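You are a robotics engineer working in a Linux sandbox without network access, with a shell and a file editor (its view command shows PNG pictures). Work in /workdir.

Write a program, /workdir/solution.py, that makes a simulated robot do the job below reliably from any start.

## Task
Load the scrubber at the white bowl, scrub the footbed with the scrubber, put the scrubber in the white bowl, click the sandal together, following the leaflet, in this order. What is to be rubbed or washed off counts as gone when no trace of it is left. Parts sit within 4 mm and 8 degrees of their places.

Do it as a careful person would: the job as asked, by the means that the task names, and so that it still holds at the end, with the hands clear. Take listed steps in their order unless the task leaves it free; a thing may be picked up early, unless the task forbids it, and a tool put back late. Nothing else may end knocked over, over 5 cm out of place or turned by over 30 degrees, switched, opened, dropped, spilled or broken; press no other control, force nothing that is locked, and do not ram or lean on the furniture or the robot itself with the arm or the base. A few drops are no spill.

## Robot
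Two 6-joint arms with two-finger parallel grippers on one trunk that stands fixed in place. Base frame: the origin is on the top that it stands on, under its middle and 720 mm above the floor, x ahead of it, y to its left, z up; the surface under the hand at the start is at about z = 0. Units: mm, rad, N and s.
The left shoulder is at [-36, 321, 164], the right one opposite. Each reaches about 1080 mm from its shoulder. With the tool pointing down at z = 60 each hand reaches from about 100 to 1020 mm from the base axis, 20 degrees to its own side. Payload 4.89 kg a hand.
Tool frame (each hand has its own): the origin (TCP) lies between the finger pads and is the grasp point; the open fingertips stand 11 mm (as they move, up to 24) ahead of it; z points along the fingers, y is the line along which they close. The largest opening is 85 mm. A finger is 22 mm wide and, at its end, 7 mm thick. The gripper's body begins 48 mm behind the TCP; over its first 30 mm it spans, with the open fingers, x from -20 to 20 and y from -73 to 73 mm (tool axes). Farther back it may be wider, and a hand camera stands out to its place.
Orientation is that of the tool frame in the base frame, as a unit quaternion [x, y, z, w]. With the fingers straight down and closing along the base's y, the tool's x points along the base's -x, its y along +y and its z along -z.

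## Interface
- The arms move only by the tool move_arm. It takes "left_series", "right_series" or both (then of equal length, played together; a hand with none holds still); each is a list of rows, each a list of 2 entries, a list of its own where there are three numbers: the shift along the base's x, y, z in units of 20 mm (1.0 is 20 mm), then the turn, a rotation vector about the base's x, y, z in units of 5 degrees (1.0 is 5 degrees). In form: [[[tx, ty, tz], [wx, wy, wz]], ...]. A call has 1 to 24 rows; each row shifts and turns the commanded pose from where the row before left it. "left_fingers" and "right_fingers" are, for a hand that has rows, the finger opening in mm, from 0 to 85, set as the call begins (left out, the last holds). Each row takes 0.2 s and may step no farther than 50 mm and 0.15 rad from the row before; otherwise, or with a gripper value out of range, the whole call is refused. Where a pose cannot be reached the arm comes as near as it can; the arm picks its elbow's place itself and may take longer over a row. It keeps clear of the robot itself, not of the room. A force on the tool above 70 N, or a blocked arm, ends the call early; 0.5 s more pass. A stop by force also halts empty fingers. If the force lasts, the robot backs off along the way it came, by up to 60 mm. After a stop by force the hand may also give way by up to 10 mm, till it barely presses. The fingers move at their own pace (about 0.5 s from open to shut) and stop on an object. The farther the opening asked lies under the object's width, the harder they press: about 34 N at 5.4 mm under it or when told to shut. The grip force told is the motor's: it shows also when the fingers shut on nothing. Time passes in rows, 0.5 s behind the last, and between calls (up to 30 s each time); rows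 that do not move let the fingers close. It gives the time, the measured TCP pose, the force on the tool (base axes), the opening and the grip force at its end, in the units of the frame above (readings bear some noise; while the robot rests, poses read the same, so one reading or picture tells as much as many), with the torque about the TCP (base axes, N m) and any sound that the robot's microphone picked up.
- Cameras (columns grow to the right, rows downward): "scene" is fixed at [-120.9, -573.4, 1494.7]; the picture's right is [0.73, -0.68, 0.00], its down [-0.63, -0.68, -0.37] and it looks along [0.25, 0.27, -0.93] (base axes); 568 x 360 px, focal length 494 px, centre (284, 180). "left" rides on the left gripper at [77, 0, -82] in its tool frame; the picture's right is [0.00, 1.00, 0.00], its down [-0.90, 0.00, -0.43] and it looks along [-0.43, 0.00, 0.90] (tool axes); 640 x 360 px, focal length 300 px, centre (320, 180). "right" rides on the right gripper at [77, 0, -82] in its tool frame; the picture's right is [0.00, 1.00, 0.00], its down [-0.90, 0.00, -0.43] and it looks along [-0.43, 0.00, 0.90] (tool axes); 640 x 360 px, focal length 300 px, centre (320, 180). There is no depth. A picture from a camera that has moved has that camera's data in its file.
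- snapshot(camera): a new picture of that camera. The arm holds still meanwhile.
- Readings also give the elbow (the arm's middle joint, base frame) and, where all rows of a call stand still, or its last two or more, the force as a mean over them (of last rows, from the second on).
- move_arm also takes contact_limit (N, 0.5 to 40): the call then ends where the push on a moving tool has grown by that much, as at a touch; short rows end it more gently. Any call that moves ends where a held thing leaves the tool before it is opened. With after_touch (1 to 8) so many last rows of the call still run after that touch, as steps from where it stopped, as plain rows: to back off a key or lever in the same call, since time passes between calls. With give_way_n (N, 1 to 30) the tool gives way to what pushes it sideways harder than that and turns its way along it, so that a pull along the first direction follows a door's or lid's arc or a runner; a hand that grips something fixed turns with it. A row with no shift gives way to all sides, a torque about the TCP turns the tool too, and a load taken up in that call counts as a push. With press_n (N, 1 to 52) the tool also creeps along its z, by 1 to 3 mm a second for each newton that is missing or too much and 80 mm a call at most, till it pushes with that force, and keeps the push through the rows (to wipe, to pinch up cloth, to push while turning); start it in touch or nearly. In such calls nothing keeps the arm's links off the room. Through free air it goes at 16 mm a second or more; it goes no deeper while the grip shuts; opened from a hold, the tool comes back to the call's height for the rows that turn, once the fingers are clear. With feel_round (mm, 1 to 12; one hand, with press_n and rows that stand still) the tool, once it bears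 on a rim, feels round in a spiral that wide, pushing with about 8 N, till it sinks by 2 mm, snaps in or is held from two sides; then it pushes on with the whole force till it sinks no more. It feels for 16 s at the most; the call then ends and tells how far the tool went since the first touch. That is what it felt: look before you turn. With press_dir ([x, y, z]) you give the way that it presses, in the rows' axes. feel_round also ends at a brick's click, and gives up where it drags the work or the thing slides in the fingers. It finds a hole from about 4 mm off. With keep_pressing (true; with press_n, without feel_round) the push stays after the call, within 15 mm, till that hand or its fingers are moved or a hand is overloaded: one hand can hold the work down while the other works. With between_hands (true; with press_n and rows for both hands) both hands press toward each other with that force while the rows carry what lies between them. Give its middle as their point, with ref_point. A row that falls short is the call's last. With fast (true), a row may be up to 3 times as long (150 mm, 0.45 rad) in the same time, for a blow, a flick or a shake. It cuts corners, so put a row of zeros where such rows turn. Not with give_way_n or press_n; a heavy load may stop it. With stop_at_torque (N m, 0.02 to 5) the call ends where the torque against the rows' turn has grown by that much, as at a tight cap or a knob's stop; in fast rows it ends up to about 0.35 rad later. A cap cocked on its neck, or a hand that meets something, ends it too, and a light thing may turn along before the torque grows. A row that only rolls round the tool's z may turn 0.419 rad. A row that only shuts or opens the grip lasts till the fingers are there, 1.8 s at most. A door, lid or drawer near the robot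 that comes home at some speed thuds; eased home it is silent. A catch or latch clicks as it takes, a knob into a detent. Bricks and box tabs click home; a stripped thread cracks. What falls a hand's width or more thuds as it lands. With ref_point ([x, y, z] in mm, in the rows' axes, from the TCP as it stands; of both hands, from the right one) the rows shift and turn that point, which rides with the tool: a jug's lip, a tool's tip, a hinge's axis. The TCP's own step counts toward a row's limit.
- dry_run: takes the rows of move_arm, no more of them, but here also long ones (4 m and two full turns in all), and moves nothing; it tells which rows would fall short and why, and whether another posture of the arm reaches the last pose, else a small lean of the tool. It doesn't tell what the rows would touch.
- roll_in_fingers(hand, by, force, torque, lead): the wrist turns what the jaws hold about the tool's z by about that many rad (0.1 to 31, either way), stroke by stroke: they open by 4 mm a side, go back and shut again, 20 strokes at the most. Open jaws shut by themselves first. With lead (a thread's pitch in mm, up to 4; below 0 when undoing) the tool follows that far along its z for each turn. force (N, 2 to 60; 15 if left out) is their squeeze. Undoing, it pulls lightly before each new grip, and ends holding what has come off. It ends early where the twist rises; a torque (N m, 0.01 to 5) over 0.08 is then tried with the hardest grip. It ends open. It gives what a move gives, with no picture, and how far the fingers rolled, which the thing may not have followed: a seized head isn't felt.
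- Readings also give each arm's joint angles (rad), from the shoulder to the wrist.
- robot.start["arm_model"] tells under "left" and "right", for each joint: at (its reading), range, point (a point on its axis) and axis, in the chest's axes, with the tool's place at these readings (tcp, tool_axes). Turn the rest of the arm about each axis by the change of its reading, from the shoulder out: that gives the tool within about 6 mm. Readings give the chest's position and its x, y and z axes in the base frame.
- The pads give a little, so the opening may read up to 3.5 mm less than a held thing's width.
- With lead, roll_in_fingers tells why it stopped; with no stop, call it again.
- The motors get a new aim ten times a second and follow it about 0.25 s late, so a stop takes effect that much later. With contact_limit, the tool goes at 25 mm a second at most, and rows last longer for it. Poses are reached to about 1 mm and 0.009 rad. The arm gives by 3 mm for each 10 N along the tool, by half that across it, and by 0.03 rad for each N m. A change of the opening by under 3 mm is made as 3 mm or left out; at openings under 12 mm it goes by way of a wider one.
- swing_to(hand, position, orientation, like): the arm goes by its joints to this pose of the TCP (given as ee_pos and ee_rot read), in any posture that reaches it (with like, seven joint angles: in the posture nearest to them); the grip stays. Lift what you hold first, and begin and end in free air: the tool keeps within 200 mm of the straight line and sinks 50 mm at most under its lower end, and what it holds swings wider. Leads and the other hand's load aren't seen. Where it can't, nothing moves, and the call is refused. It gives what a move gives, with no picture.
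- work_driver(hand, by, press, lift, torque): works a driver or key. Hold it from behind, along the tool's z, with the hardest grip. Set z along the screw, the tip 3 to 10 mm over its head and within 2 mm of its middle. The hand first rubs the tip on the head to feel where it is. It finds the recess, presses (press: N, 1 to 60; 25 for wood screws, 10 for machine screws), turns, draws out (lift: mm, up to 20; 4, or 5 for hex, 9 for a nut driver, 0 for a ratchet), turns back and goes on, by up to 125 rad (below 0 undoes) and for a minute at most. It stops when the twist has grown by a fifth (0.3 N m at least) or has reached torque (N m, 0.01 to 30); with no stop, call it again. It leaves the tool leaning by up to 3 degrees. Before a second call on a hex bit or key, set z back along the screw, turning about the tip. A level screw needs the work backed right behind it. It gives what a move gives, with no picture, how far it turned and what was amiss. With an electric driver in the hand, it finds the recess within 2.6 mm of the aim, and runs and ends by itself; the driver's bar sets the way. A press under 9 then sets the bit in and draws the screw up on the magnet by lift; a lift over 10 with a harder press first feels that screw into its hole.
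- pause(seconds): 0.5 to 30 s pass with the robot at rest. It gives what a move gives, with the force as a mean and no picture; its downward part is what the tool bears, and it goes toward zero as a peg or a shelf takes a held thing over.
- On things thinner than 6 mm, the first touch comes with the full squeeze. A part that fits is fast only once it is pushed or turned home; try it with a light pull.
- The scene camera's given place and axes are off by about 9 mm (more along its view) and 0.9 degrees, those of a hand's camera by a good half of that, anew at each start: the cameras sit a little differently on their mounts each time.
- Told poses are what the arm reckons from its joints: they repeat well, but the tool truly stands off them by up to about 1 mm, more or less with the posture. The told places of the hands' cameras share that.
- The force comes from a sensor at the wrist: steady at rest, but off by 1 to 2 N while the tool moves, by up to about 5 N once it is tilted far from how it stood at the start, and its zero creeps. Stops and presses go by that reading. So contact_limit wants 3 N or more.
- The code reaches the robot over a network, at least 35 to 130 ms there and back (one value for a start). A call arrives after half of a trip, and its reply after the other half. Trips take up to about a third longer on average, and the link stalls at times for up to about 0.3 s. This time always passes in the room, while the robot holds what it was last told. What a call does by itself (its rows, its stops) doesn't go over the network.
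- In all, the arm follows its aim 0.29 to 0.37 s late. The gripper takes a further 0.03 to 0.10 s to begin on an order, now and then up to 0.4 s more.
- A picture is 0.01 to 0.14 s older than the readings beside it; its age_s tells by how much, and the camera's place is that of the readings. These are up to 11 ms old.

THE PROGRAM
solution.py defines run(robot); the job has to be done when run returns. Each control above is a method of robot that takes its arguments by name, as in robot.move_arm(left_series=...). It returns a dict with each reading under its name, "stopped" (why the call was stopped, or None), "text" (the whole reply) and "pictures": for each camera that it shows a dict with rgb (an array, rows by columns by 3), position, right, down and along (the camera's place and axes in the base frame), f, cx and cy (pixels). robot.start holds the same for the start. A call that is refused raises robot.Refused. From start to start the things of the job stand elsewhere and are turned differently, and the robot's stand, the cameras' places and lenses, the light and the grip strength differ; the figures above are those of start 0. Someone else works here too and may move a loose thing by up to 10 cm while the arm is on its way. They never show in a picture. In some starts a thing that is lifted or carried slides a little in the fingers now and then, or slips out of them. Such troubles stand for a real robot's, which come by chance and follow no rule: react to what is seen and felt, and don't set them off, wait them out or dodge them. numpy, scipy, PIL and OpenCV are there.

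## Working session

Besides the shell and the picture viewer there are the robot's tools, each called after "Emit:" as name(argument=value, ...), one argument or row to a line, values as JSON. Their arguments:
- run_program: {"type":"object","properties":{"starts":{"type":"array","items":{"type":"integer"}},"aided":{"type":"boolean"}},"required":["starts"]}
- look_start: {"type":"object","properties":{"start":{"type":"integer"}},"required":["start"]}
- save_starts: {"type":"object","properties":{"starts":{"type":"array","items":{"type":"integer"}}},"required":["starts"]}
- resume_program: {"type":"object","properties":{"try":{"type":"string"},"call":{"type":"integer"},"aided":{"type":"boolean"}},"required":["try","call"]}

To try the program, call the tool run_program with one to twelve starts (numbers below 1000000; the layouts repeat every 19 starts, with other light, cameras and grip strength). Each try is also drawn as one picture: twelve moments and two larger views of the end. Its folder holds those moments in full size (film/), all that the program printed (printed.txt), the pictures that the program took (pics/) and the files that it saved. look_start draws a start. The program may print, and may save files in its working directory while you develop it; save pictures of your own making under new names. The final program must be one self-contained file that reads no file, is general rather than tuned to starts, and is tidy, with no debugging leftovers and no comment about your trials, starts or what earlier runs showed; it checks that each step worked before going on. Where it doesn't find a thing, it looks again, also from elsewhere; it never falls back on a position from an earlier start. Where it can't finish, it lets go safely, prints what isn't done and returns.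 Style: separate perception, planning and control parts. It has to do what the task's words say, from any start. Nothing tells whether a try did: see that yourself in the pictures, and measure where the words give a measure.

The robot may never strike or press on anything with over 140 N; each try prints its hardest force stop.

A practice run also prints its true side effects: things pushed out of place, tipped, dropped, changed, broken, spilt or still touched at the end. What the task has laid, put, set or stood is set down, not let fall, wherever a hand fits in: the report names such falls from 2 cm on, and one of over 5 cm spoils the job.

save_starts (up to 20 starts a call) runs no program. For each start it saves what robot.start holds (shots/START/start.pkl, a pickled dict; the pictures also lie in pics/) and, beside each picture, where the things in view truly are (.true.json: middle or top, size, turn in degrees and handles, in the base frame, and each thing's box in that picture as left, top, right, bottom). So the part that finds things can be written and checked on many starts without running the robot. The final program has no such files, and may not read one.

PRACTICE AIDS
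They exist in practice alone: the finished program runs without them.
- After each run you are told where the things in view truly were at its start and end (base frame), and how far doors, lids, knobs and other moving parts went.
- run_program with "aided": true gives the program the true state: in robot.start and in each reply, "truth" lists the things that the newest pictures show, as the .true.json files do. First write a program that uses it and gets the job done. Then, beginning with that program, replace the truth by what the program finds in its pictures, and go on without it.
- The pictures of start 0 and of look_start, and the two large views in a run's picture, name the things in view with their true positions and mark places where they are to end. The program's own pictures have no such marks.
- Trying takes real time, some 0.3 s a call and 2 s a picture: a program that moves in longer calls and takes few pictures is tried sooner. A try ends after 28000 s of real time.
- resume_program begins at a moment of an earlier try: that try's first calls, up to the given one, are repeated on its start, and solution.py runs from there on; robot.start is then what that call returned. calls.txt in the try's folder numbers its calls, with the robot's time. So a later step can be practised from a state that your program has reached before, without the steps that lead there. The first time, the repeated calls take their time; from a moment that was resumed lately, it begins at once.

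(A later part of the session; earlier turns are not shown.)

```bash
    NARROW_STRAP: grips(across_x(33), 28, (0,)) + grips(across_x(33), 28, (12, -12), 1.0),
    WIDE_STRAP: grips(across_x(45), 42, (0,)) + grips(across_x(45), 42, (12, -12), 1.0),
    BUCKLE: grips(across_x(2.2), 32, SLIGHT) + grips(shift(0, 0, 2.2), 30, SLIGHT, 0.3),
    SCRUBBER: [grip for lean in (-30, -40, 30, 40) for grip in
               grips(shift(0, 0, 68) @ turn(Y, lean) @ shift(0, 0, -20), 24.6, (0,), abs(lean) / 20 + (lean > 0))[:1]],
}
HELPING_GRIPS = {
    GREEN_PAD: grips(across_x(2.5), 34, STEEP) + grips(shift(0, 0, 2.5), 54, STEEP),
    ORANGE_PAD: grips(across_x(2.5), 38, STEEP) + grips(shift(0, 0, 2.5), 30, STEEP),
    BLUE_PAD: grips(across_x(2.5), 38, STEEP),
    FOOTBED: FINAL_GRIPS[FOOTBED],
    NARROW_STRAP: FINAL_GRIPS[NARROW_STRAP] + leg_grips(NARROW_STRAP, 49.0, 14, 6, 9.5),
    WIDE_STRAP: FINAL_GRIPS[WIDE_STRAP] + leg_grips(WIDE_STRAP, 42.2, 16, 2, 9.5),
    BUCKLE: grips(across_x(2.2), 32, STEEP) + grips(shift(0, 0, 2.2), 30, STEEP),
    SCRUBBER: [grip for lean in (0, 30, 55, -55) for grip in
               grips(shift(0, 0, 68) @ turn(Y, lean) @ shift(0, 0, -8), 24.6, (0,), abs(lean) / 30)],
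}


def variants(thing, pose):
    """The poses that the thing has just as well."""
    spins = [turn(Z, yaw) for yaw in range(0, 360, 15)] if thing.round else [np.eye(4)]
    return [pose @ alike @ spin for alike in thing.alike for spin in spins
            if not (thing.round and alike[0, 0] < 0)]


def crowding(reach, tool, approach, openings, obstacles):
    """A cost for how tight it is at the tool pose and on the way to it."""
    room = min(clearance(reach, tool, opening, obstacles) for opening in openings)
    for back in (8, 20, 40, APPROACH):
        if room > 0.3:
            room = min(room, clearance(reach, shift(back * approach) @ tool, openings[0], obstacles))
    return NO_WAY if room <= 0.3 else max(0.0, 2.2 - room)


def transfers(reach, thing, pose, options, goals, here, there):
    """Ways to take the thing and bring it to one of the (cost, pose) goals, the cheapest first.

    The points here and there are what is in the way at the two ends.
    """
    skin, found = carry(pose, thing.skin), []
    here = here[np.linalg.norm(here - pose[:3, 3], axis=1) < 420]
    for grip in options:
        openings, picks = (grip.width + grip.slack, grip.width), []
        for variant in variants(thing, pose):
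            tool = variant @ grip.tool
            if tool[2, 2] < -0.6:
                picks.append((reach.strain(tool), variant, tool))
        taken = []
        for strain, variant, tool in sorted(picks, key=lambda entry: entry[0]):
            approach = unit(-tool[:3, 2] + (variant[:3, 2] if variant[2, 2] > 0.8 else Z))
            if strain < NO_WAY and len(taken) < 5 and clearance(reach, tool, openings[0], skin) > 0.3:
                cost = strain + crowding(reach, tool, approach, openings, here)
                taken += [(cost, variant, approach)] * int(cost < NO_WAY)
        if not taken:
            continue
        puts = sorted(((cost + reach.strain(goal @ grip.tool), k) for k, (cost, goal) in enumerate(goals)))
        given = []
        for cost, k in puts[:60]:
            if cost < NO_WAY and len(given) < 3:
                cost += crowding(reach, goals[k][1] @ grip.tool, Z, (grip.width + 8, grip.width), there)
                given += [(cost, goals[k][1])] * int(cost < NO_WAY)
        found += [Transfer(grip.cost + take + give, grip, variant, approach, goal)
                  for take, variant, approach in taken for give, goal in given]
    return sorted(found, key=lambda transfer: transfer.cost)


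def free_places(thing, board, obstacles):
    """Goals that stand the thing upright on the board, with a cost for having little room."""
    standing = obstacles[obstacles[:, 2] > BOARD_TOP + 3]
    tree, outline_points = KDTree(standing[:, :2]), thing.skin[::4]
    goals = []
    for x, y, yaw in itertools.product(range(-120, 121, 20), range(-10, 101, 20), range(0, 360, 30)):
        on_board = shift(x, y, BOARD_TOP) @ turn(Z, yaw)
        spot = carry(on_board, outline_points)[:, :2]
        if (np.abs(spot) < BOARD_HALF - 5).all():
            room = tree.query(carry(board @ on_board, outline_points)[:, :2], distance_upper_bound=40)[0].min()
            if room > 12:
                goals.append((max(0.0, 35 - room) / 8, board @ on_board))
    return goals


# --- Scrubbing ------------------------------------------------------------------------

SCRUB_END, SCRUB_SIDE, SCRUB_ADVANCE = 99.0, 14.0, 4.5


def strokes(start, end):
    """Points on the footbed for crosswise strokes that advance from one x to another."""
    count = int(abs(end - start) / SCRUB_ADVANCE) + 1
    xs = np.r_[[start] * 4, np.linspace(start, end, 2 * count + 1), [end] * 4]
    return [(x, SCRUB_SIDE * (0, 1, 0, -1)[k % 4], FOOTBED_TOP) for k, x in enumerate(xs)]
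E
cat > src/e_control.py <<'E'


# ======================================================================================
# Control
# ======================================================================================

STILL = [[0.0, 0.0, 0.0], [0.0, 0.0, 0.0]]
SQUEEZE = 6.5


class Setback(Exception):
    """A step did not work; it can be tried again."""


class Unfinished(Exception):
    """A step keeps failing."""


def rows_through(start, poses):
    return [[((b[:3, 3] - a[:3, 3]) / 20).tolist(), (rotation_between(a, b) / 5).tolist()]
            for a, b in zip([start] + poses, poses)]


def blend(a, b, share):
    return nudged(a, share * np.r_[b[:3, 3] - a[:3, 3], rotation_between(a, b)])


class Arm:
    """One arm with its hand and camera."""

    def __init__(self, robot, side):
        self.robot, self.side, self.camera = robot, side, Camera()
        base = np.add(robot.start["chest position"], robot.start["arm_model"][side]["point"][0])
        self.reach = Reach(base, 1 if side == "left" else -1)
        self.load, self.in_hand, self.grip, self.snapped = None, None, None, False
        self.offset = np.zeros(6)
        self.take_readings(robot.start)
        self.pose = self.reading

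    def take_readings(self, reply):
        self.reading = pose_of(Rotation.from_quat(reply[self.side + "_ee_rot"]).as_matrix(), reply[self.side + "_ee_pos"])
        self.opening, self.squeeze = reply[self.side + "_grip_width"], reply[self.side + "_gripper_force"]
        self.force = np.array(reply[self.side + "_contact_force"])

    def call(self, poses, fingers=None, **options):
        """Plays up to 24 rows; returns why the call was stopped, if it was."""
        options[self.side + "_series"] = rows_through(self.pose, poses)
        if fingers is not None:
            options[self.side + "_fingers"] = float(np.clip(fingers, 0, FULL_OPENING))
        reply = self.robot.move_arm(**options)
        self.take_readings(reply)
        self.snapped |= "snap" in reply["text"] or "click" in reply["text"]
        measured = nudged(self.reading, self.offset)
        arrived = not reply["stopped"] and "press_n" not in options and max(gap(measured, poses[-1])) < 1.5
        self.pose = blend(poses[-1], measured, 0.3) if arrived else measured
        if self.load and (self.squeeze < 3 or "left the tool" in (reply["stopped"] or "")):
            lost, self.load = self.load, None
            raise Setback(f"the {lost.name} slipped out of the fingers")
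        return reply["stopped"]

    def move(self, poses, fingers=None, **options):
        """Follows the poses; returns whether a touch ended the move."""
        for first in range(0, len(poses), 24):
            part = poses[first:first + 24]
            stopped = self.call(part, fingers if first == 0 else None, **options)
            if stopped and "contact_limit" in options:
                return True
            if stopped or ("press_n" not in options and gap(self.pose, part[-1])[0] > 8):
                raise Setback(f"the {self.side} arm did not get there ({stopped or 'out of reach'})")
        return False

    def line(self, end, step=ROW_SHIFT):
        self.move(straight(self.pose, end, step))

    def feel(self, end, limit=4.0):
        """Goes slowly toward the pose; returns whether it touched something on the way."""
        return self.move(straight(self.pose, end, 5.0), contact_limit=limit)

    def press(self, force, rows=4):
        self.move([self.pose] * rows, press_n=force, press_dir=[0, 0, -1])

    def set_fingers(self, opening):
        self.move([self.pose] * 3, opening)

    def let_go(self):
        opening, self.load = self.grip.width + 9, None
        self.set_fingers(opening)

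    def look(self):
        """Takes a picture; its place is also the best reading of the tool's pose."""
        self.move([self.pose])
        view = View(self.camera, self.robot.snapshot(camera=self.side)["pictures"][self.side], self.opening)
        self.offset = np.r_[view.tool[:3, 3] - self.reading[:3, 3], rotation_between(self.reading, view.tool)]
        self.pose = pose_of(view.tool, blend(self.pose, view.tool, 0.6)[:3, 3])
        view.held = self.load and (self.load, self.in_hand)
        return view

    def can_reach(self, pose):
        """Asks the robot whether the hand can come down to the pose."""
        above = at_height(pose, max(pose[2, 3], 200))
        start = at_height(self.pose, max(self.pose[2, 3], 200))
        way = self.reach.between(start, above)
        way = [start] + way[:-1][::len(way) // 18 + 1] + [above, blend(above, pose, 0.6), pose]
        reply = self.robot.dry_run(**{self.side + "_series": rows_through(self.pose, way)})
        return "would fall short" not in reply["text"]
E
cat > src/f_job.py <<'E'


PARKED = {"left": hand_pose((330, 280, 420)), "right": hand_pose((120, -220, 700))}

# The first look round: for each picture the spot on the table, the distance, the yaw and the slant.
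SURVEY = {
    "right": [((380, -390), 340, 0, 0), ((380, -370), 300, -90, 20), ((390, -350), 300, 0, 30),
              ((400, -330), 300, 45, 40), ((370, -340), 300, 100, 15), ((280, -90), 330, 90, 25),
              ((270, -70), 330, 0, 5)],
    "left": [((290, 200), 380, 0, 5), ((300, 170), 330, -60, 30), ((280, -80), 350, 0, 5),
             ((380, -200), 300, -150, 15), ((340, -300), 300, -90, 35), ((340, -300), 320, 0, 15),
             ((340, -280), 300, 80, 10)],
}
PADS, STRAPS = (GREEN_PAD, ORANGE_PAD, BLUE_PAD), (NARROW_STRAP, WIDE_STRAP)

# For each part: how deep it engages, and the push that takes it home.
FITTING = {GREEN_PAD: (10, 7), ORANGE_PAD: (10, 7), BLUE_PAD: (10, 7), FOOTBED: (8, 25),
           NARROW_STRAP: (8, 26), WIDE_STRAP: (8, 26), BUCKLE: (6, 26)}


def trace(*words):
    pass


class Job:
    """The steps of the job, each checked and tried again where it fails."""

    def __init__(self, robot):
        self.arms = {side: Arm(robot, side) for side in ("left", "right")}
        self.arm = self.arms["left"]
        self.scene = Scene()

    def steps(self):
        mounts = [(f"click the {part.name} in", functools.partial(self.mount, part))
                  for part in (*PADS, FOOTBED, *STRAPS, BUCKLE)]
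        return [("look round", self.survey), ("load the scrubber and scrub the footbed", self.clean),
                ("put the scrubber in the white bowl", self.put_scrubber_away), *mounts]

    def attempt(self, step):
        for _ in range(7):
            try:
                return step()
            except Setback as setback:
                print("Trying again:", setback)
                self.back_off()
        raise Unfinished

    # --- Moving about -----------------------------------------------------------------

    def use(self, side):
        """Parks the other arm, so that this one has the table to itself."""
        if self.arm.side != side:
            self.travel(at_height(self.arm.pose, max(self.arm.pose[2, 3], 260)))
            self.arm.move(self.arm.reach.between(self.arm.pose, PARKED[self.arm.side]), FULL_OPENING)
            self.arm = self.arms[side]

    def travel(self, end, fingers=None):
        arm, scene = self.arm, self.scene
        load = carry(arm.in_hand, arm.load.skin[::3]) if arm.load else None
        obstacles = np.vstack([scene.obstacles(arm.load), [(0, 0, 50)]])
        arm.move(route(arm.reach, arm.pose, end, max(arm.opening, fingers or 0), obstacles, load), fingers)

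    def back_off(self):
        if self.arm.pose[2, 3] < 160:
            self.arm.call(straight(self.arm.pose, raised(self.arm.pose, 45)))

    # --- Looking ----------------------------------------------------------------------

    def look_round(self, side):
        self.use(side)
        views = []
        for spot, distance, yaw, slant in SURVEY[side]:
            end = viewpoint((*spot, 10), distance, yaw, slant)
            if self.arm.pose[2, 3] < 160 or self.arm.load:
                self.travel(end)
            self.arm.move(self.arm.reach.between(self.arm.pose, end), None if self.arm.load else FULL_OPENING)
            views.append(self.arm.look())
        return views

    def survey(self):
        scene, views, spots = self.scene, {}, []
        for side in ("right", "left"):
            views[side] = self.look_round(side)
            spots.append(calibrate(self.arm.camera, views[side]))
        scene.clutter = standing_clutter(np.vstack(spots))
        scene.find(CUP, views["right"], ((200, 480), (-720, -200)))
        for thing in (SOLE, FOOTBED, *PADS, *STRAPS, BUCKLE, BOWL, SCRUBBER):
            scene.find(thing, views["left" if thing in (BOWL, SCRUBBER) else "right"])
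        self.known(FOOTBED)
        lying = scene.poses[FOOTBED]
        scene.poses[BOARD] = shift(*lying[:2, 3], 0) @ turn(Z, bearing(lying[:3, 0])) @ BOARD_IN_FOOTBED
        loose = scene.obstacles(CUP, BOARD)[len(scene.clutter):]
        scene.clutter = scene.clutter[KDTree(loose).query(scene.clutter)[0] > 12]

    def known(self, thing):
        if thing not in self.scene.poses:
            self.look_for(thing)
        return self.scene.poses[thing]

    def look_for(self, thing):
        """Finds a thing that is not where it was: first near that place, then on the whole table."""
        arm, scene = self.arm, self.scene
        if thing in scene.poses:
            spot = carry(scene.poses[thing], thing.middle) * (1, 1, 0)
            views = []
            for end in itertools.islice(filter(arm.can_reach, viewpoints(arm.reach, spot, 340, scene.obstacles())), 4):
                self.travel(end, None if arm.load else FULL_OPENING)
                views.append(arm.look())
            if views and scene.find(thing, views, [(at - 160, at + 160) for at in spot[:2]]):
                return
        for side in [arm.side] + [side for side in self.arms if side != arm.side and not arm.load]:
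            if scene.find(thing, self.look_round(side)):
                return
        raise Setback(f"the {thing.name} is not to be seen")

    def confirm(self, thing, views, leeway=RESTING):
        """Checks that a thing is still about where it was, and finds it again if not."""
        if not self.scene.follow(thing, views, leeway):
            print(f"The {thing.name} is not where it was.")
            self.look_for(thing)
            return False
        return True

    def look_with_load(self):
        """Takes a picture and corrects from it how the load sits in the hand."""
        arm = self.arm
        view = arm.look()
        fit = fit_in_hand(arm.load, [view], arm.in_hand)
        trace("in hand", arm.load.name, fit, arm.in_hand)
        if is_clear(fit, 0.45):
            arm.in_hand = fit.pose
            view.held = arm.load, arm.in_hand
        return view

    # --- Taking and putting -----------------------------------------------------------

    def choose(self, thing, options, goals, sides, there):
        """The best transfer that an arm can carry out, or None."""
        for side in sides:
            arm, answers = self.arms[side], {}
            found = transfers(arm.reach, thing, self.scene.poses[thing], options, goals,
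                              self.scene.obstacles(thing), there)
            if found:
                self.use(side)
            for transfer in found[:40]:
                for tool in (transfer.pose @ transfer.grip.tool, transfer.goal @ transfer.grip.tool):
                    key = tool.round(1).tobytes()
                    if key not in answers:
                        answers[key] = arm.can_reach(tool)
                    if not answers[key]:
                        break
                else:
                    return transfer
        return None

    def take(self, thing, transfer):
        """Takes the thing; returns False if it turns out to have been moved."""
        arm, scene, grip = self.arm, self.scene, transfer.grip
        as_planned = inverse(scene.poses[thing]) @ transfer.pose
        self.travel(shift(APPROACH * transfer.approach) @ transfer.pose @ grip.tool, grip.width + grip.slack)
        if not self.confirm(thing, [arm.look()]) or gap(scene.poses[thing] @ as_planned, transfer.pose)[0] > 4:
            return False
        pose = min(variants(thing, scene.poses[thing]), key=lambda variant: gap(variant, transfer.pose)[1])
        tool = pose @ grip.tool
        arm.line(shift(45 * transfer.approach) @ tool)
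        if arm.feel(tool) and gap(arm.pose, tool)[0] > 2:
            arm.line(shift(APPROACH * transfer.approach) @ tool)
            self.confirm(thing, [arm.look()])
            raise Setback(f"the fingers met something above the {thing.name}")
        arm.set_fingers(max(0, grip.width - SQUEEZE))
        trace("grip", thing.name, arm.opening, arm.squeeze, arm.force)
        if arm.squeeze < 5 or arm.opening > grip.width + 3:
            arm.set_fingers(grip.width + grip.slack)
            arm.line(shift(APPROACH * transfer.approach) @ tool)
            self.confirm(thing, [arm.look()])
            raise Setback(f"the fingers did not close well on the {thing.name}")
        arm.load, arm.grip, arm.in_hand = thing, grip, inverse(arm.pose) @ pose
        arm.in_hand = shift(0, inverse(grip.tool)[1, 3] - arm.in_hand[1, 3], 0) @ arm.in_hand
        arm.line(raised(arm.pose, 10), 5.0)
        arm.line(raised(arm.pose, 35), 20.0)
        self.look_with_load()
        return True

    def fetch(self, thing, plan_goals, sides):
        """Ends with the thing in a hand that can bring it to a goal; lays it ready first if need be."""
        for _ in range(5):
            if self.arm.load is thing:
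                return
            self.known(thing)
            goals, there = plan_goals()
            transfer = self.choose(thing, FINAL_GRIPS[thing], goals, sides, there)
            if transfer:
                self.take(thing, transfer)
            else:
                self.lay_ready(thing, sides)
        if self.arm.load is not thing:
            raise Setback(f"the {thing.name} could not be taken")

    def lay_ready(self, thing, sides):
        """Stands a thing that lies badly on a free part of the board."""
        scene = self.scene
        there = scene.obstacles(thing)
        transfer = self.choose(thing, HELPING_GRIPS[thing], free_places(thing, scene.poses[BOARD], there), sides, there)
        if transfer is None:
            self.look_for(thing)
            raise Setback(f"there is no way to take the {thing.name}")
        if self.take(thing, transfer):
            self.set_down(transfer.goal)

    def set_down(self, goal):
        arm, thing = self.arm, self.arm.load
        self.travel(raised(goal, 30) @ inverse(arm.in_hand))
        self.look_with_load()
        tool = goal @ inverse(arm.in_hand)
        arm.line(raised(tool, 12))
        arm.feel(raised(tool, -6), 3.0)
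        trace("set down", thing.name, arm.pose[2, 3] - tool[2, 3], arm.force)
        self.scene.place(thing, at_height(arm.pose @ arm.in_hand, goal[2, 3]))
        arm.let_go()
        away = unit(Z - 2 * arm.pose[:3, 2])
        arm.line(shift(15 * away) @ arm.pose, 8.0)
        arm.line(shift(50 * away) @ arm.pose)

    # --- Scrubbing --------------------------------------------------------------------

    def upright_tools(self, place):
        """The tool poses that hold the scrubber upright at a place, the easiest first."""
        arm, obstacles = self.arm, self.scene.obstacles(SCRUBBER)
        tools = [shift(place) @ turn(Z, yaw) @ inverse(arm.in_hand) for yaw in range(0, 360, 15)]
        costs = [arm.reach.strain(tool) + gap(tool, arm.pose)[1] / 200 for tool in tools]
        return [tools[k] for k in np.argsort(costs)
                if costs[k] < NO_WAY and clearance(arm.reach, tool := tools[k], arm.grip.width + 9, obstacles) > 0.3]

    def over_bowl(self):
        """Brings the scrubber over the bowl; returns the pose at which it stands on the bowl's floor."""
        arm, scene = self.arm, self.scene
        for _ in range(3):
            floor = np.r_[self.known(BOWL)[:2, 3], BOWL_FLOOR]
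            tool = next(filter(arm.can_reach, self.upright_tools(floor)), None)
            if tool is None:
                break
            goal = tool @ arm.in_hand
            self.travel(shift(-45 * unit(tool[:3, 0] * (1, 1, 0)) + 125 * Z) @ tool)
            if self.confirm(BOWL, [self.look_with_load()], (4, 4, 0.7, 0.02, 0.02, 0.02)):
                return pose_of(goal, np.r_[scene.poses[BOWL][:2, 3], BOWL_FLOOR])
        raise Setback("the scrubber cannot be brought to the bowl")

    def load_scrubber(self):
        arm = self.arm
        tool = self.over_bowl() @ inverse(arm.in_hand)
        arm.line(raised(tool, 75))
        arm.line(raised(tool, 18), 15.0)
        arm.feel(raised(tool, -4), 3.0)
        if arm.pose[2, 3] > tool[2, 3] + 8:
            raise Setback("the scrubber did not reach the bottom of the bowl")
        arm.move([arm.pose] * 5)
        arm.line(raised(tool, 45), 10.0)
        arm.move([arm.pose] * 5)
        arm.line(raised(tool, 75), 15.0)

    def scrubbing_poses(self):
        """Upright scrubber poses at the footbed's far end, the better the more its strokes follow the jaws."""
        footbed = self.scene.poses[FOOTBED]
        level = pose_of(turn(Z, bearing(footbed[:3, 0])), carry(footbed, (SCRUB_END, 0, FOOTBED_TOP)))
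        return [(abs(off) / 20, level @ turn(Z, yaw + off)) for yaw in (0, 180) for off in (0, 10, -10, 20, -20)]

    def scrub(self, start, end):
        """One pass of crosswise strokes along the footbed."""
        arm, scene = self.arm, self.scene
        nominal = inverse(arm.grip.tool)
        goals = sorted(self.scrubbing_poses(), key=lambda goal: goal[0] + arm.reach.strain(goal[1] @ arm.grip.tool))
        goal = next((goal for _, goal in goals if arm.can_reach(goal @ inverse(nominal))), None)
        if goal is None:
            raise Setback("the footbed is out of reach")

        def tool_at(point):
            return pose_of(goal, carry(scene.poses[FOOTBED], point)) @ inverse(arm.in_hand)

        points = strokes(start, end)
        self.travel(raised(tool_at((0, 0, FOOTBED_TOP)), 110))
        if not self.confirm(FOOTBED, [self.look_with_load()]):
            raise Setback("the footbed was moved")
        first = tool_at(points[0])
        self.travel(raised(first, 14))
        if not arm.feel(raised(first, -8), 3.0):
            raise Setback("the scrubber did not touch the footbed")
        trace("touch", arm.pose[2, 3] - first[2, 3])
        for k in range(0, len(points), 24):
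            arm.move([at_height(tool_at(point), arm.pose[2, 3]) for point in points[k:k + 24]],
                     press_n=5, press_dir=[0, 0, -1])
            trace("scrub", arm.pose[:3, 3], arm.force)
        arm.line(raised(arm.pose, 40), 15.0)

    def clean(self):
        def goals():
            return self.scrubbing_poses(), self.scene.obstacles(SCRUBBER)

        self.fetch(SCRUBBER, goals, ["left"])
        for way in (1, -1):
            self.load_scrubber()
            self.scrub(-way * SCRUB_END, way * SCRUB_END)
            footbed = self.scene.poses[FOOTBED]
            for x in (50, -50):
                self.travel(viewpoint(carry(footbed, (x, 0, FOOTBED_TOP)) + (0, -30, 0), 230, -90, 15))
                trace("dirt", self.arm.look())

    def put_scrubber_away(self):
        self.set_down(self.over_bowl())

    # --- Assembly ---------------------------------------------------------------------

    def seats(self, part):
        seat = self.known(SOLE) @ SEATS[part][0]
        return [seat @ alike for alike in part.alike if alike[2, 2] > 0]

    def mount(self, part):
        scene = self.scene

        def goals():
            seats, there = self.seats(part), scene.obstacles(part)
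            return [(0.0, seat) for seat in seats], there[np.linalg.norm(there - seats[0][:3, 3], axis=1) > 75]

        if part is NARROW_STRAP and not self.arm.load and tilt_of(self.known(WIDE_STRAP)) > 45:
            self.lay_ready(WIDE_STRAP, ["right", "left"])
        self.fetch(part, goals, ["left", "right"] if part is FOOTBED else ["right", "left"])
        self.insert(part)

    def seat_tool(self, part):
        """The tool pose that has the held part in its seat."""
        arm = self.arm
        tools = [seat @ inverse(arm.in_hand) for seat in self.seats(part)]
        return min(tools, key=lambda tool: arm.reach.strain(tool) + gap(tool, arm.pose)[1] / 100)

    def insert(self, part):
        arm, scene = self.arm, self.scene
        depth, push = FITTING[part]
        views = []
        for along in (55, -55):
            tool = self.seat_tool(part)
            self.travel(shift(along * unit(tool[:3, 1] * (1, 1, 0))) @ raised(tool, 65))
            views.append(self.look_with_load())
        before = scene.poses[SOLE]
        if not self.confirm(SOLE, views, FLAT):
            raise Setback("the sole was moved")
        trace("sole", before, scene.poses[SOLE])
        self.travel(raised(self.seat_tool(part), depth + 14))
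        view = self.look_with_load()
        before = scene.poses[SOLE]
        trace("sole near", scene.follow(SOLE, views + [view], FLAT), before, scene.poses[SOLE])
        tool = self.seat_tool(part)
        arm.line(raised(tool, depth + 4), 5.0)
        arm.snapped = False
        arm.feel(raised(tool, -3))
        trace("felt", arm.pose[:3, 3] - tool[:3, 3], arm.force, arm.snapped)
        arm.press(push, 8)
        trace("pressed", arm.pose[:3, 3] - tool[:3, 3], arm.force, arm.snapped)
        arm.feel(raised(arm.pose, 0.01))
        if arm.pose[2, 3] - tool[2, 3] > 2.5:
            raise Setback(f"the {part.name} did not go home")
        scene.place(part, tool @ arm.in_hand)
        scene.mounted.append(part)
        arm.let_go()
        arm.line(raised(arm.pose, 15), 8.0)
        arm.line(raised(arm.pose, 60))
        trace("after", arm.look())


def run(robot):
    job = Job(robot)
    steps = job.steps()
    try:
        while steps:
            job.attempt(steps[0][1])
            print("Done:", steps.pop(0)[0])
    except Unfinished:
        print("Not done:", "; ".join(name for name, _ in steps))
E
sed -i 's/^import itertools/import functools\nimport itertools/' src/a_geometry.py; ./build.sh
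cat > dev/devrun.py <<'E'
"""development wrapper: records all replies and traces"""
import sys,pickle,time,traceback,builtins
sys.path.insert(0,'/workdir/dev')
import numpy as np, lib
class Rec:
    def __init__(s,robot): s.r=robot; s.start=robot.start; s.Refused=robot.Refused; s.log=[]; s.truth={}; s.n=0; s.pics=0; s.note(robot.start)
    def note(s,d):
        for t in d.get('truth',[]) or []: s.truth[t['name']]=t
    def __getattr__(s,name):
        def f(**k):
            d=getattr(s.r,name)(**k); s.log.append((name,k,d)); s.note(d); s.n+=1; s.pics+=name=='snapshot'
            if name=='move_arm' and (d['stopped'] or 'heard' in d['text'] or 'short' in d['text']):
                out('   ~',[l[:110] for l in d['text'].split('\n') if l.startswith(('stopped','heard')) or 'short' in l])
            return d
        return f
def fmt(a):
    if isinstance(a,lib.Fit): return f'[sup {a.support:.2f} n{a.seen} {fmt(a.pose)}]'
    if isinstance(a,lib.View): return 'view'
    if isinstance(a,np.ndarray) and a.shape==(4,4): return '('+' '.join(f'{x:.1f}' for x in a[:3,3])+' | '+' '.join(f'{x:.1f}' for x in lib.Rotation.from_matrix(a[:3,:3]).as_euler('xyz',degrees=True))+')'
    if isinstance(a,np.ndarray): return str(a.round(1).tolist())
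    if isinstance(a,float): return f'{a:.1f}'
    return str(a)
REC=None; F=None
def out(*w):
    F.write(f'{REC.n:3d}/{REC.pics-1:<3d} '+' '.join(fmt(a) for a in w)+'\n'); F.flush()
def hook(rec,f):
    global REC,F
    REC,F=rec,f
    lib.trace=out
    def pr(*w):
        out('PRINT',*w)
        if not str(w[0]).startswith('Done'): builtins.print(*w)
    lib.print=pr
    o=lib.is_clear
    for name in('find','follow'):
        def wrap(fn,name=name):
            def g(self,thing,*a,**k):
                seen=[]; lib.is_clear=lambda fit,s:(seen.append(fit),o(fit,s))[1]
                before=self.poses.get(thing); t=time.process_time()
                try: r=fn(self,thing,*a,**k)
                finally: lib.is_clear=o
                out(name,thing.name,r,seen[-1],'' if before is None else 'moved %.1f %.1f'%lib.gap(before,seen[-1].pose)); return r
            return g
        setattr(lib.Scene,name,wrap(getattr(lib.Scene,name)))
def run(robot,main=None):
    rec=Rec(robot); hook(rec,open('log.txt','w')); t=time.time()
    try: (main or lib.run)(rec)
    except Exception: out(traceback.format_exc()); print(traceback.format_exc()[-500:])
    out('real',time.time()-t,'cpu',time.process_time())
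    pickle.dump((rec.start,rec.log),open('replies.pkl','wb'))
E
cat > dev/stub.py <<'E'
import sys
sys.path.insert(0,'/workdir/dev')
import devrun
def run(robot): devrun.run(robot)
E
cp dev/stub.py solution.py; cd dev; python -c "
import time; t=time.time()
from lib import *
print(time.time()-t,[len(x.skin) for x in (SOLE,BOARD,FOOTBED,WIDE_STRAP,CUP)])
r=Reach((60,420,164),1); T=hand_pose((380.6,-75.7,382.4)); print(r.roll(T),r.joints(T)-[0,0,164]); print(gap(r.pose(T[:3,3],T[:3,2],r.roll(T)),T))
"; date
```

```text
1.4119184017181396 [8764, 16604, 4488, 2574, 3846]
-44.68359820523776 [[380.6        -75.7        460.4       ]
 [309.49991977  -5.38088032 460.4       ]
 [398.80520176  84.91622156 460.4       ]]
(np.float64(0.0), np.float64(2.4838877348311994e-17))
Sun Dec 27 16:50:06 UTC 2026
```

```bash
cd /workdir; ls; wc -l src/*.py dev/*.py; cat build.sh; cat solution.py; cat dev/devrun.py
```

```text
build.sh
dev
pics
runs
shots
solution.py
src
start0
v
   102 src/a_geometry.py
   232 src/b_models.py
   485 src/c_perception.py
   254 src/d_planning.py
   105 src/e_control.py
   376 src/f_job.py
    41 dev/ba.py
    57 dev/base.py
    53 dev/collect.py
    33 dev/data.py
    50 dev/devrun.py
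    30 dev/geo.py
    69 dev/learn.py
  1554 dev/lib.py
    12 dev/mont.py
     4 dev/stub.py
    30 dev/t1.py
    23 dev/t2.py
    21 dev/t3.py
    35 dev/t4.py
    25 dev/t5.py
     7 dev/t6.py
    19 dev/t7.py
     8 dev/t8.py
     8 dev/t9.py
  3633 total
#!/bin/bash
cd /workdir; cat src/[a-z]_*.py > dev/lib.py
[ "$1" = final ] && cp dev/lib.py solution.py
exit 0
import sys
sys.path.insert(0,'/workdir/dev')
import devrun
def run(robot): devrun.run(robot)
"""development wrapper: records all replies and traces"""
import sys,pickle,time,traceback,builtins
sys.path.insert(0,'/workdir/dev')
import numpy as np, lib
class Rec:
    def __init__(s,robot): s.r=robot; s.start=robot.start; s.Refused=robot.Refused; s.log=[]; s.truth={}; s.n=0; s.pics=0; s.note(robot.start)
    def note(s,d):
        for t in d.get('truth',[]) or []: s.truth[t['name']]=t
    def __getattr__(s,name):
        def f(**k):
            d=getattr(s.r,name)(**k); s.log.append((name,k,d)); s.note(d); s.n+=1; s.pics+=name=='snapshot'
            if name=='move_arm' and (d['stopped'] or 'heard' in d['text'] or 'short' in d['text']):
                out('   ~',[l[:110] for l in d['text'].split('\n') if l.startswith(('stopped','heard')) or 'short' in l])
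            return d
        return f
def fmt(a):
    if isinstance(a,lib.Fit): return f'[sup {a.support:.2f} n{a.seen} {fmt(a.pose)}]'
    if isinstance(a,lib.View): return 'view'
    if isinstance(a,np.ndarray) and a.shape==(4,4): return '('+' '.join(f'{x:.1f}' for x in a[:3,3])+' | '+' '.join(f'{x:.1f}' for x in lib.Rotation.from_matrix(a[:3,:3]).as_euler('xyz',degrees=True))+')'
    if isinstance(a,np.ndarray): return str(a.round(1).tolist())
    if isinstance(a,float): return f'{a:.1f}'
    return str(a)
REC=None; F=None
def out(*w):
    F.write(f'{REC.n:3d}/{REC.pics-1:<3d} '+' '.join(fmt(a) for a in w)+'\n'); F.flush()
def hook(rec,f):
    global REC,F
    REC,F=rec,f
    lib.trace=out
    def pr(*w):
        out('PRINT',*w)
        if not str(w[0]).startswith('Done'): builtins.print(*w)
    lib.print=pr
    o=lib.is_clear
    for name in('find','follow'):
        def wrap(fn,name=name):
            def g(self,thing,*a,**k):
                seen=[]; lib.is_clear=lambda fit,s:(seen.append(fit),o(fit,s))[1]
                before=self.poses.get(thing); t=time.process_time()
                try: r=fn(self,thing,*a,**k)
                finally: lib.is_clear=o
                out(name,thing.name,r,seen[-1],'' if before is None else 'moved %.1f %.1f'%lib.gap(before,seen[-1].pose)); return r
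            return g
        setattr(lib.Scene,name,wrap(getattr(lib.Scene,name)))
def run(robot,main=None):
    rec=Rec(robot); hook(rec,open('log.txt','w')); t=time.time()
    try: (main or lib.run)(rec)
    except Exception: out(traceback.format_exc()); print(traceback.format_exc()[-500:])
    out('real',time.time()-t,'cpu',time.process_time())
    pickle.dump((rec.start,rec.log),open('replies.pkl','wb'))
```

```bash
cd /workdir; cat src/a_geometry.py src/b_models.py
```

```text
"""Scrub the footbed and click the buckle sandal together.

The file has five parts: geometry, models of the things, perception, planning and control.
Lengths are in mm and angles in degrees unless a name says otherwise; poses are 4x4 matrices.
"""
import collections
import copy
import functools
import itertools

import cv2
import numpy as np
from scipy.interpolate import CubicSpline
from scipy.ndimage import maximum_filter
from scipy.optimize import least_squares
from scipy.spatial import ConvexHull, KDTree
from scipy.spatial.transform import Rotation

# ======================================================================================
# Geometry
# ======================================================================================

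X, Y, Z = np.eye(3)


def shift(x, y=None, z=None):
    pose = np.eye(4)
    pose[:3, 3] = x if y is None else (x, y, z)
    return pose


def turn(axis, degrees):
    pose = np.eye(4)
    pose[:3, :3] = Rotation.from_rotvec(np.radians(degrees) * np.asarray(axis, float)).as_matrix()
    return pose


def pose_of(rotation, position):
    pose = shift(position)
    pose[:3, :3] = rotation[:3, :3]
    return pose


def inverse(pose):
    return pose_of(pose[:3, :3].T, -pose[:3, :3].T @ pose[:3, 3])


def carry(pose, points):
    return np.asarray(points, float) @ pose[:3, :3].T + pose[:3, 3]


def unit(vectors):
    vectors = np.asarray(vectors, float)
    return vectors / np.maximum(np.linalg.norm(vectors, axis=-1, keepdims=True), 1e-9)


def wrap(degrees):
    return (degrees + 180) % 360 - 180


def bearing(vector):
    return np.degrees(np.arctan2(vector[1], vector[0]))


def angle_between(a, b):
    return np.degrees(np.arccos(np.clip(unit(a) @ unit(b), -1, 1)))


def rotation_between(start, end):
    """Rotation vector (degrees, base axes) that turns one pose into the other."""
    return np.degrees(Rotation.from_matrix(end[:3, :3] @ start[:3, :3].T).as_rotvec())


def gap(a, b):
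    return np.linalg.norm(a[:3, 3] - b[:3, 3]), np.linalg.norm(rotation_between(a, b))


def nudged(pose, step):
    """The pose shifted by step[:3] and turned about its own origin by step[3:], in base axes."""
    spin = Rotation.from_rotvec(np.radians(step[3:])).as_matrix()
    return pose_of(spin @ pose[:3, :3], pose[:3, 3] + step[:3])


def swing(start, end):
    """The shortest turn that takes one direction to the other."""
    return turn(unit(np.cross(start, end)), angle_between(start, end))


def raised(pose, height):
    return shift(0, 0, height) @ pose


def at_height(pose, height):
    return raised(pose, height - pose[2, 3])


DOWN = turn(Y, 180)


def hand_pose(position, yaw=0.0, lean=0.0):
    """Fingers down, turned by yaw; a positive lean tips the camera's side of the hand upward."""
    return shift(position) @ turn(Z, yaw) @ turn(Y, lean) @ DOWN


# ======================================================================================
# Models of the things and of the hand
# ======================================================================================
# A model is a union of convex pieces, each given by its corner points. A thing's origin is
# the middle of its underside; on the sandal, x points to the toe.

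TABLE_TOP, BOARD_TOP = 0.0, 8.0


def box(xs, ys, zs):
    return np.array(list(itertools.product(xs, ys, zs)), float)


def rounded(half_x, half_y, radius, steps=5):
    """Outline of a rectangle with round corners."""
    points = []
    for quarter, (sx, sy) in enumerate(((1, 1), (-1, 1), (-1, -1), (1, -1))):
        angles = np.radians(90 * quarter + np.linspace(0, 90, steps))
        points.append(np.c_[sx * (half_x - radius) + radius * np.cos(angles),
                            sy * (half_y - radius) + radius * np.sin(angles)])
    return np.vstack(points)


def circle(radius, x=0.0, y=0.0, steps=24):
    angles = np.arange(steps) * 2 * np.pi / steps
    return np.c_[x + radius * np.cos(angles), y + radius * np.sin(angles)]


def stack(*levels):
    """The piece that joins flat outlines, each given with its height."""
    return np.vstack([np.c_[outline, np.full(len(outline), z)] for outline, z in levels])


def prism(outline, bottom, top):
    return stack((outline, bottom), (outline, top))


def slab(knots, profile, cuts):
    """A smooth outline, drawn in by (height, inset) steps and cut at some x into pieces."""
    knots = np.vstack([knots, knots[:1]])
    along = np.r_[0, np.cumsum(np.linalg.norm(np.diff(knots, axis=0), axis=1))]
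    curve = CubicSpline(along, knots, bc_type="periodic")
    at = np.linspace(0, along[-1], 140, endpoint=False)
    outline, inward = curve(at), unit(curve(at, 1)) @ [[0, 1], [-1, 0]]
    spans = [(outline[:, 0] > a - 2.5) & (outline[:, 0] < b + 2.5) for a, b in zip(cuts, cuts[1:])]
    return [stack(*[((outline + inset * inward)[span], z) for z, inset in profile]) for span in spans]


def arch(knots, width, foot, block):
    """A strap: a band through (y, z, thickness) knots, with two feet and a block on top."""
    band = CubicSpline(np.arange(len(knots)), knots)
    sections = []
    for at in np.linspace(0, len(knots) - 1, 9):
        y, z, thickness = band(at)
        slope = unit(band(at, 1)[:2])
        rim = box((-width / 2, width / 2), (-thickness / 2, thickness / 2), (0,))
        sections.append(np.c_[rim[:, 0], y + slope[1] * rim[:, 1], z - slope[0] * rim[:, 1]])
    half = [np.vstack(pair) for pair in zip(sections, sections[1:])]
    half.append(box((-width / 2, width / 2), foot[:2], (0, foot[2])))
    top = box((-width / 2, width / 2), (-block[0], block[0]), block[1:])
    return half + [piece * (1, -1, 1) for piece in half] + [top]


class Shape:
    """Pieces that show in a picture by one look; a flat mark is seen only from its front."""

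    def __init__(self, look, pieces, weight=1.0, front=None):
        self.look, self.pieces, self.weight, self.front = look, pieces, weight, front
        self.corners = np.vstack(pieces)
        self.splits = np.cumsum([len(piece) for piece in pieces])[:-1]


class Thing:
    """A body with marks, the turns that leave it alike, and the ways in which it can rest."""

    def __init__(self, name, body, marks=(), alike=(), rests=(), round_=False):
        self.name, self.body, self.marks, self.round = name, body, list(marks), round_
        corners = np.vstack([shape.corners for shape in (body, *marks)])
        self.middle = (corners.min(axis=0) + corners.max(axis=0)) / 2
        self.radius = np.linalg.norm(corners - self.middle, axis=1).max()
        about = shift(self.middle)
        self.alike = [np.eye(4)] + [about @ spin @ inverse(about) for spin in alike]
        self.rests = []
        for spin in (np.eye(4), *rests):
            rest = spin @ inverse(about)
            self.rests.append(raised(rest, -carry(rest, corners)[:, 2].min()))
        self.skin = skin_of([piece for shape in (body, *marks) for piece in shape.pieces
                             if shape.front is None])


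def skin_of(pieces, spacing=3.0):
    """Points spread over the faces of the pieces."""
    points = []
    for piece in pieces:
        for a, b, c in piece[ConvexHull(piece, qhull_options="QJ").simplices]:
            count = int(max(np.linalg.norm([b - a, c - a, c - b], axis=1)) / spacing) + 1
            u, v = np.mgrid[0:count + 1, 0:count + 1].reshape(2, -1, 1) / count
            points.append((a + u * (b - a) + v * (c - a))[(u + v)[:, 0] < 1.001])
    points = np.vstack(points)
    return points[np.unique(np.round(points / spacing), axis=0, return_index=True)[1]]


HALF_TURN, FLIP, ON_SIDE, ON_END = turn(Z, 180), turn(X, 180), turn(Y, 90), turn(X, 90)
PAD_HEIGHT = 12.0


def make_pad(look, half_x, half_y, radius, holes):
    is_round = radius == half_x
    body = Shape(look, [prism(circle(radius, steps=32) if is_round else rounded(half_x, half_y, radius), 0, PAD_HEIGHT)])
    marks = [Shape("hole", [stack((circle(3.65, *hole), z)) for hole in holes], front=front)
             for z, front in ((PAD_HEIGHT, Z), (0, -Z))]
    return Thing(look + " pad", body, marks, (HALF_TURN, FLIP, FLIP @ HALF_TURN),
                 (ON_SIDE, ON_END), is_round)


def make_strap(name, width, knots, foot, block, marks=()):
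    thing = Thing(name, Shape("dark", arch(np.array(knots), width, foot, block)), marks,
                  (HALF_TURN,), (ON_SIDE, FLIP))
    thing.width, thing.top, thing.foot_y = width, block[2], (foot[0] + foot[1]) / 2
    return thing


GREEN_PAD = make_pad("green", 16.9, 26.85, 7.1, [(0, -14), (0, 14)])
ORANGE_PAD = make_pad("orange", 18.9, 14.95, 7.1, [(-9, 0), (9, 0)])
BLUE_PAD = make_pad("blue", 18.8, 18.8, 18.8, [(0, 0)])

NARROW_KNOTS = [(49.4, 10, 10.5), (48.7, 19, 6.9), (42.9, 31.4, 5.1), (32.2, 40.1, 5.4), (14, 44.7, 5.3)]
WIDE_KNOTS = [(42.4, 10.1, 10.8), (41.7, 25, 6.3), (37.3, 38.6, 5.1), (29.2, 49.4, 5.2), (14, 56.9, 5.4)]
STUD = Shape("pale", [box((-3.9, 3.9), (-3.9, 3.9), (68,))], 3.0, Z)
NARROW_STRAP = make_strap("narrow strap", 27.7, NARROW_KNOTS, (44.1, 53.8, 10), (15.1, 42, 48.7))
WIDE_STRAP = make_strap("wide strap", 41.6, WIDE_KNOTS, (37.4, 47.3, 10.5), (15.3, 54.1, 61.9), [STUD])

BUCKLE = Thing(
    "buckle", Shape("pale", [box((-16, 16), (-15, 15), (0, 10))], 0.0),
    [Shape("pale", [box((-15.1, 15.1), (-14.2, 14.2), (10,))], 0.5, Z),
     Shape("hole", [box((-11.5, 11.5), (y - 3.85, y + 3.85), (10,)) for y in (-6.2, 6.2)], 2.0, Z)],
    (HALF_TURN,), (FLIP, ON_SIDE, ON_END))

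FOOTBED_KNOTS = [(-117.5, 0.5), (-108.2, -21.7), (-84.9, -32.3), (-64.1, -29.8), (-34, -25.9), (1.1, -30.3),
                 (28.6, -37.4), (58.4, -41.7), (90.9, -33.8), (111.2, -15), (117.2, 6.5), (110.1, 25.9),
                 (90.8, 37.6), (58.5, 41.8), (28.7, 38.1), (1.1, 30.8), (-34, 25.9), (-64.1, 29.7),
                 (-87.8, 31.9), (-108.7, 21.2)]
FOOTBED = Thing("footbed", Shape("pale", slab(FOOTBED_KNOTS, ((0, 2.5), (2.5, 0), (9, 0), (11.5, 2.2)),
                                              (-120, -72, -55, -40, -25, -10, 8, 28, 120))))
FOOTBED_TOP = 11.0

SOLE_KNOTS = [(-128, 0), (-119, -25.5), (-99, -40), (-75, -44.5), (-35, -47.5), (15, -53.5), (57.5, -57.5),
              (94, -48), (120, -24.5), (129, 7.5), (118, 37.5), (94, 52), (57.5, 56.5), (15, 53), (-35, 47.3),
              (-75, 44.5), (-99, 40), (-119, 26.5)]
SOLE_FLOOR, SOLE_LEDGE, SOLE_TOP = 10.0, 22.0, 30.0


def pegs(look, *places):
    return Shape(look, [stack((circle(2.8, *at), SOLE_FLOOR), (circle(2.8, *at), 18.5), (circle(2.3, *at), 20))
                        for at in places])


def tabs(x, y, half_length, half_width=1.95):
    return Shape("pale", [box((x - half_length, x + half_length), (side * y - half_width, side * y + half_width),
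                              (SOLE_TOP,)) for side in (-1, 1)], front=Z)


GREEN_PEGS, ORANGE_PEGS = pegs("green", (54, -14), (54, 14)), pegs("orange", (-23, 0), (-5, 0))
BLUE_PEGS, NARROW_TABS, WIDE_TABS = pegs("blue", (-76, 0)), tabs(56, 49.0, 9.4), tabs(-4, 42.5, 16.4)
SOLE = Thing(
    "sole",
    Shape("dark", slab(SOLE_KNOTS, ((0, 2), (4, 0), (SOLE_LEDGE, 0)), (-130, -70, -35, 5, 130))
          + slab(SOLE_KNOTS, ((SOLE_LEDGE, 0), (SOLE_TOP, 1)), (-130, -75, 90, 130))[::2], 0.1),
    [GREEN_PEGS, ORANGE_PEGS, BLUE_PEGS, NARROW_TABS, WIDE_TABS])

SCRUBBER = Thing(
    "scrubber", Shape("red", [stack((circle(10), 51), (circle(12.3), 54), (circle(12.3), 82), (circle(10), 85))]),
    [Shape("yellow", [prism(circle(16.6), 15, 25), prism(circle(8.5), 25, 53)]),
     Shape("dark", [prism(circle(14), 0, 15)], 0.0)], rests=(ON_SIDE,), round_=True)

BOWL_FLOOR, BOWL_TOP, BOWL_RADIUS = 5.0, 59.0, 55.0
BOWL = Thing("white bowl", Shape("white", [stack((circle(34, steps=40), 0), (circle(BOWL_RADIUS, steps=40), BOWL_TOP))]),
             round_=True)

CUP = Thing("cup", Shape("cream", [stack((circle(33, steps=32), 0), (circle(38, steps=32), 95))]), round_=True)

# The board, in the frame of the footbed that lies between its pins.
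BOARD_IN_FOOTBED = shift(-1, 68, 0)
BOARD_HALF = np.array([145.0, 120.0])
BOARD = Thing("board", Shape("wood", [box(*np.outer(BOARD_HALF, (-1, 1)), (0, BOARD_TOP))] + [
    prism(circle(3, x + 1, y - 68, 8), BOARD_TOP, 21)
    for x, y in ((-76, 37), (-76, -36), (69, 46), (69, -45), (122, 8), (-121, 2))]))

# Each part's seat in the frame of the sole, and the marks of the sole that it then covers.
SEATS = {
    GREEN_PAD: (shift(54, 0, SOLE_FLOOR), GREEN_PEGS),
    ORANGE_PAD: (shift(-14, 0, SOLE_FLOOR), ORANGE_PEGS),
    BLUE_PAD: (shift(-76, 0, SOLE_FLOOR), BLUE_PEGS),
    FOOTBED: (shift(0, 0, SOLE_LEDGE), None),
    NARROW_STRAP: (shift(56, 0, SOLE_LEDGE), NARROW_TABS),
    WIDE_STRAP: (shift(-4, 0, SOLE_LEDGE), WIDE_TABS),
    BUCKLE: (shift(-4, 0, SOLE_LEDGE + WIDE_STRAP.top), None),
}

MOUNT = shift(77, 0, -82) @ turn(Y, -25.45) @ turn(Z, 90)
FULL_OPENING = 85.0


def fingertip(opening):
    """How far the fingertips stand ahead of the grasp point."""
    return np.interp(opening, (0, 25, 40, 60, 72, 85), (24.1, 23.8, 22.4, 19.0, 15.8, 11.0))


def hand_boxes(opening):
    """The hand as (low corner, high corner) boxes in the tool frame; the first two are the pads."""
    inner, tip = opening / 2, fingertip(opening)
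    finger = [((-11, inner, tip - 38), (11, inner + 7, tip)),
              ((-9, inner + 7, tip - 40), (9, inner + 13.5, tip - 7)),
              ((-14, inner, tip - 46), (14, inner + 22, tip - 36)),
              ((-20, inner - 8, tip - 62), (20, inner + 36, tip - 44))]
    boxes = []
    for low, high in finger:
        boxes += [(low, high), ((low[0], -high[1], low[2]), (high[0], -low[1], high[2]))]
    reach = min(76.0, inner + 62)
    boxes += [((-20, -reach, -100), (20, reach, tip - 62)), ((-18, -30, -100), (18, 30, -49)),
              ((-40, -40, -290), (40, 40, -98)), ((-56, -19, -124), (-30, 19, -83)),
              ((38, -22, -128), (99, 22, -82))]
    return np.array(boxes, float)


def finger_pads(opening):
    """The two pads as the hand's own camera sees them."""
    face = np.vstack([rounded(11, 11, 4.0)[:10] + (0, -0.4), [(-11, -26.5), (11, -26.5)]])
    pad = prism(face, opening / 2, opening / 2 + 6.6)[:, (0, 2, 1)]
    return Shape("shade", [pad, pad * (1, -1, 1)])
```

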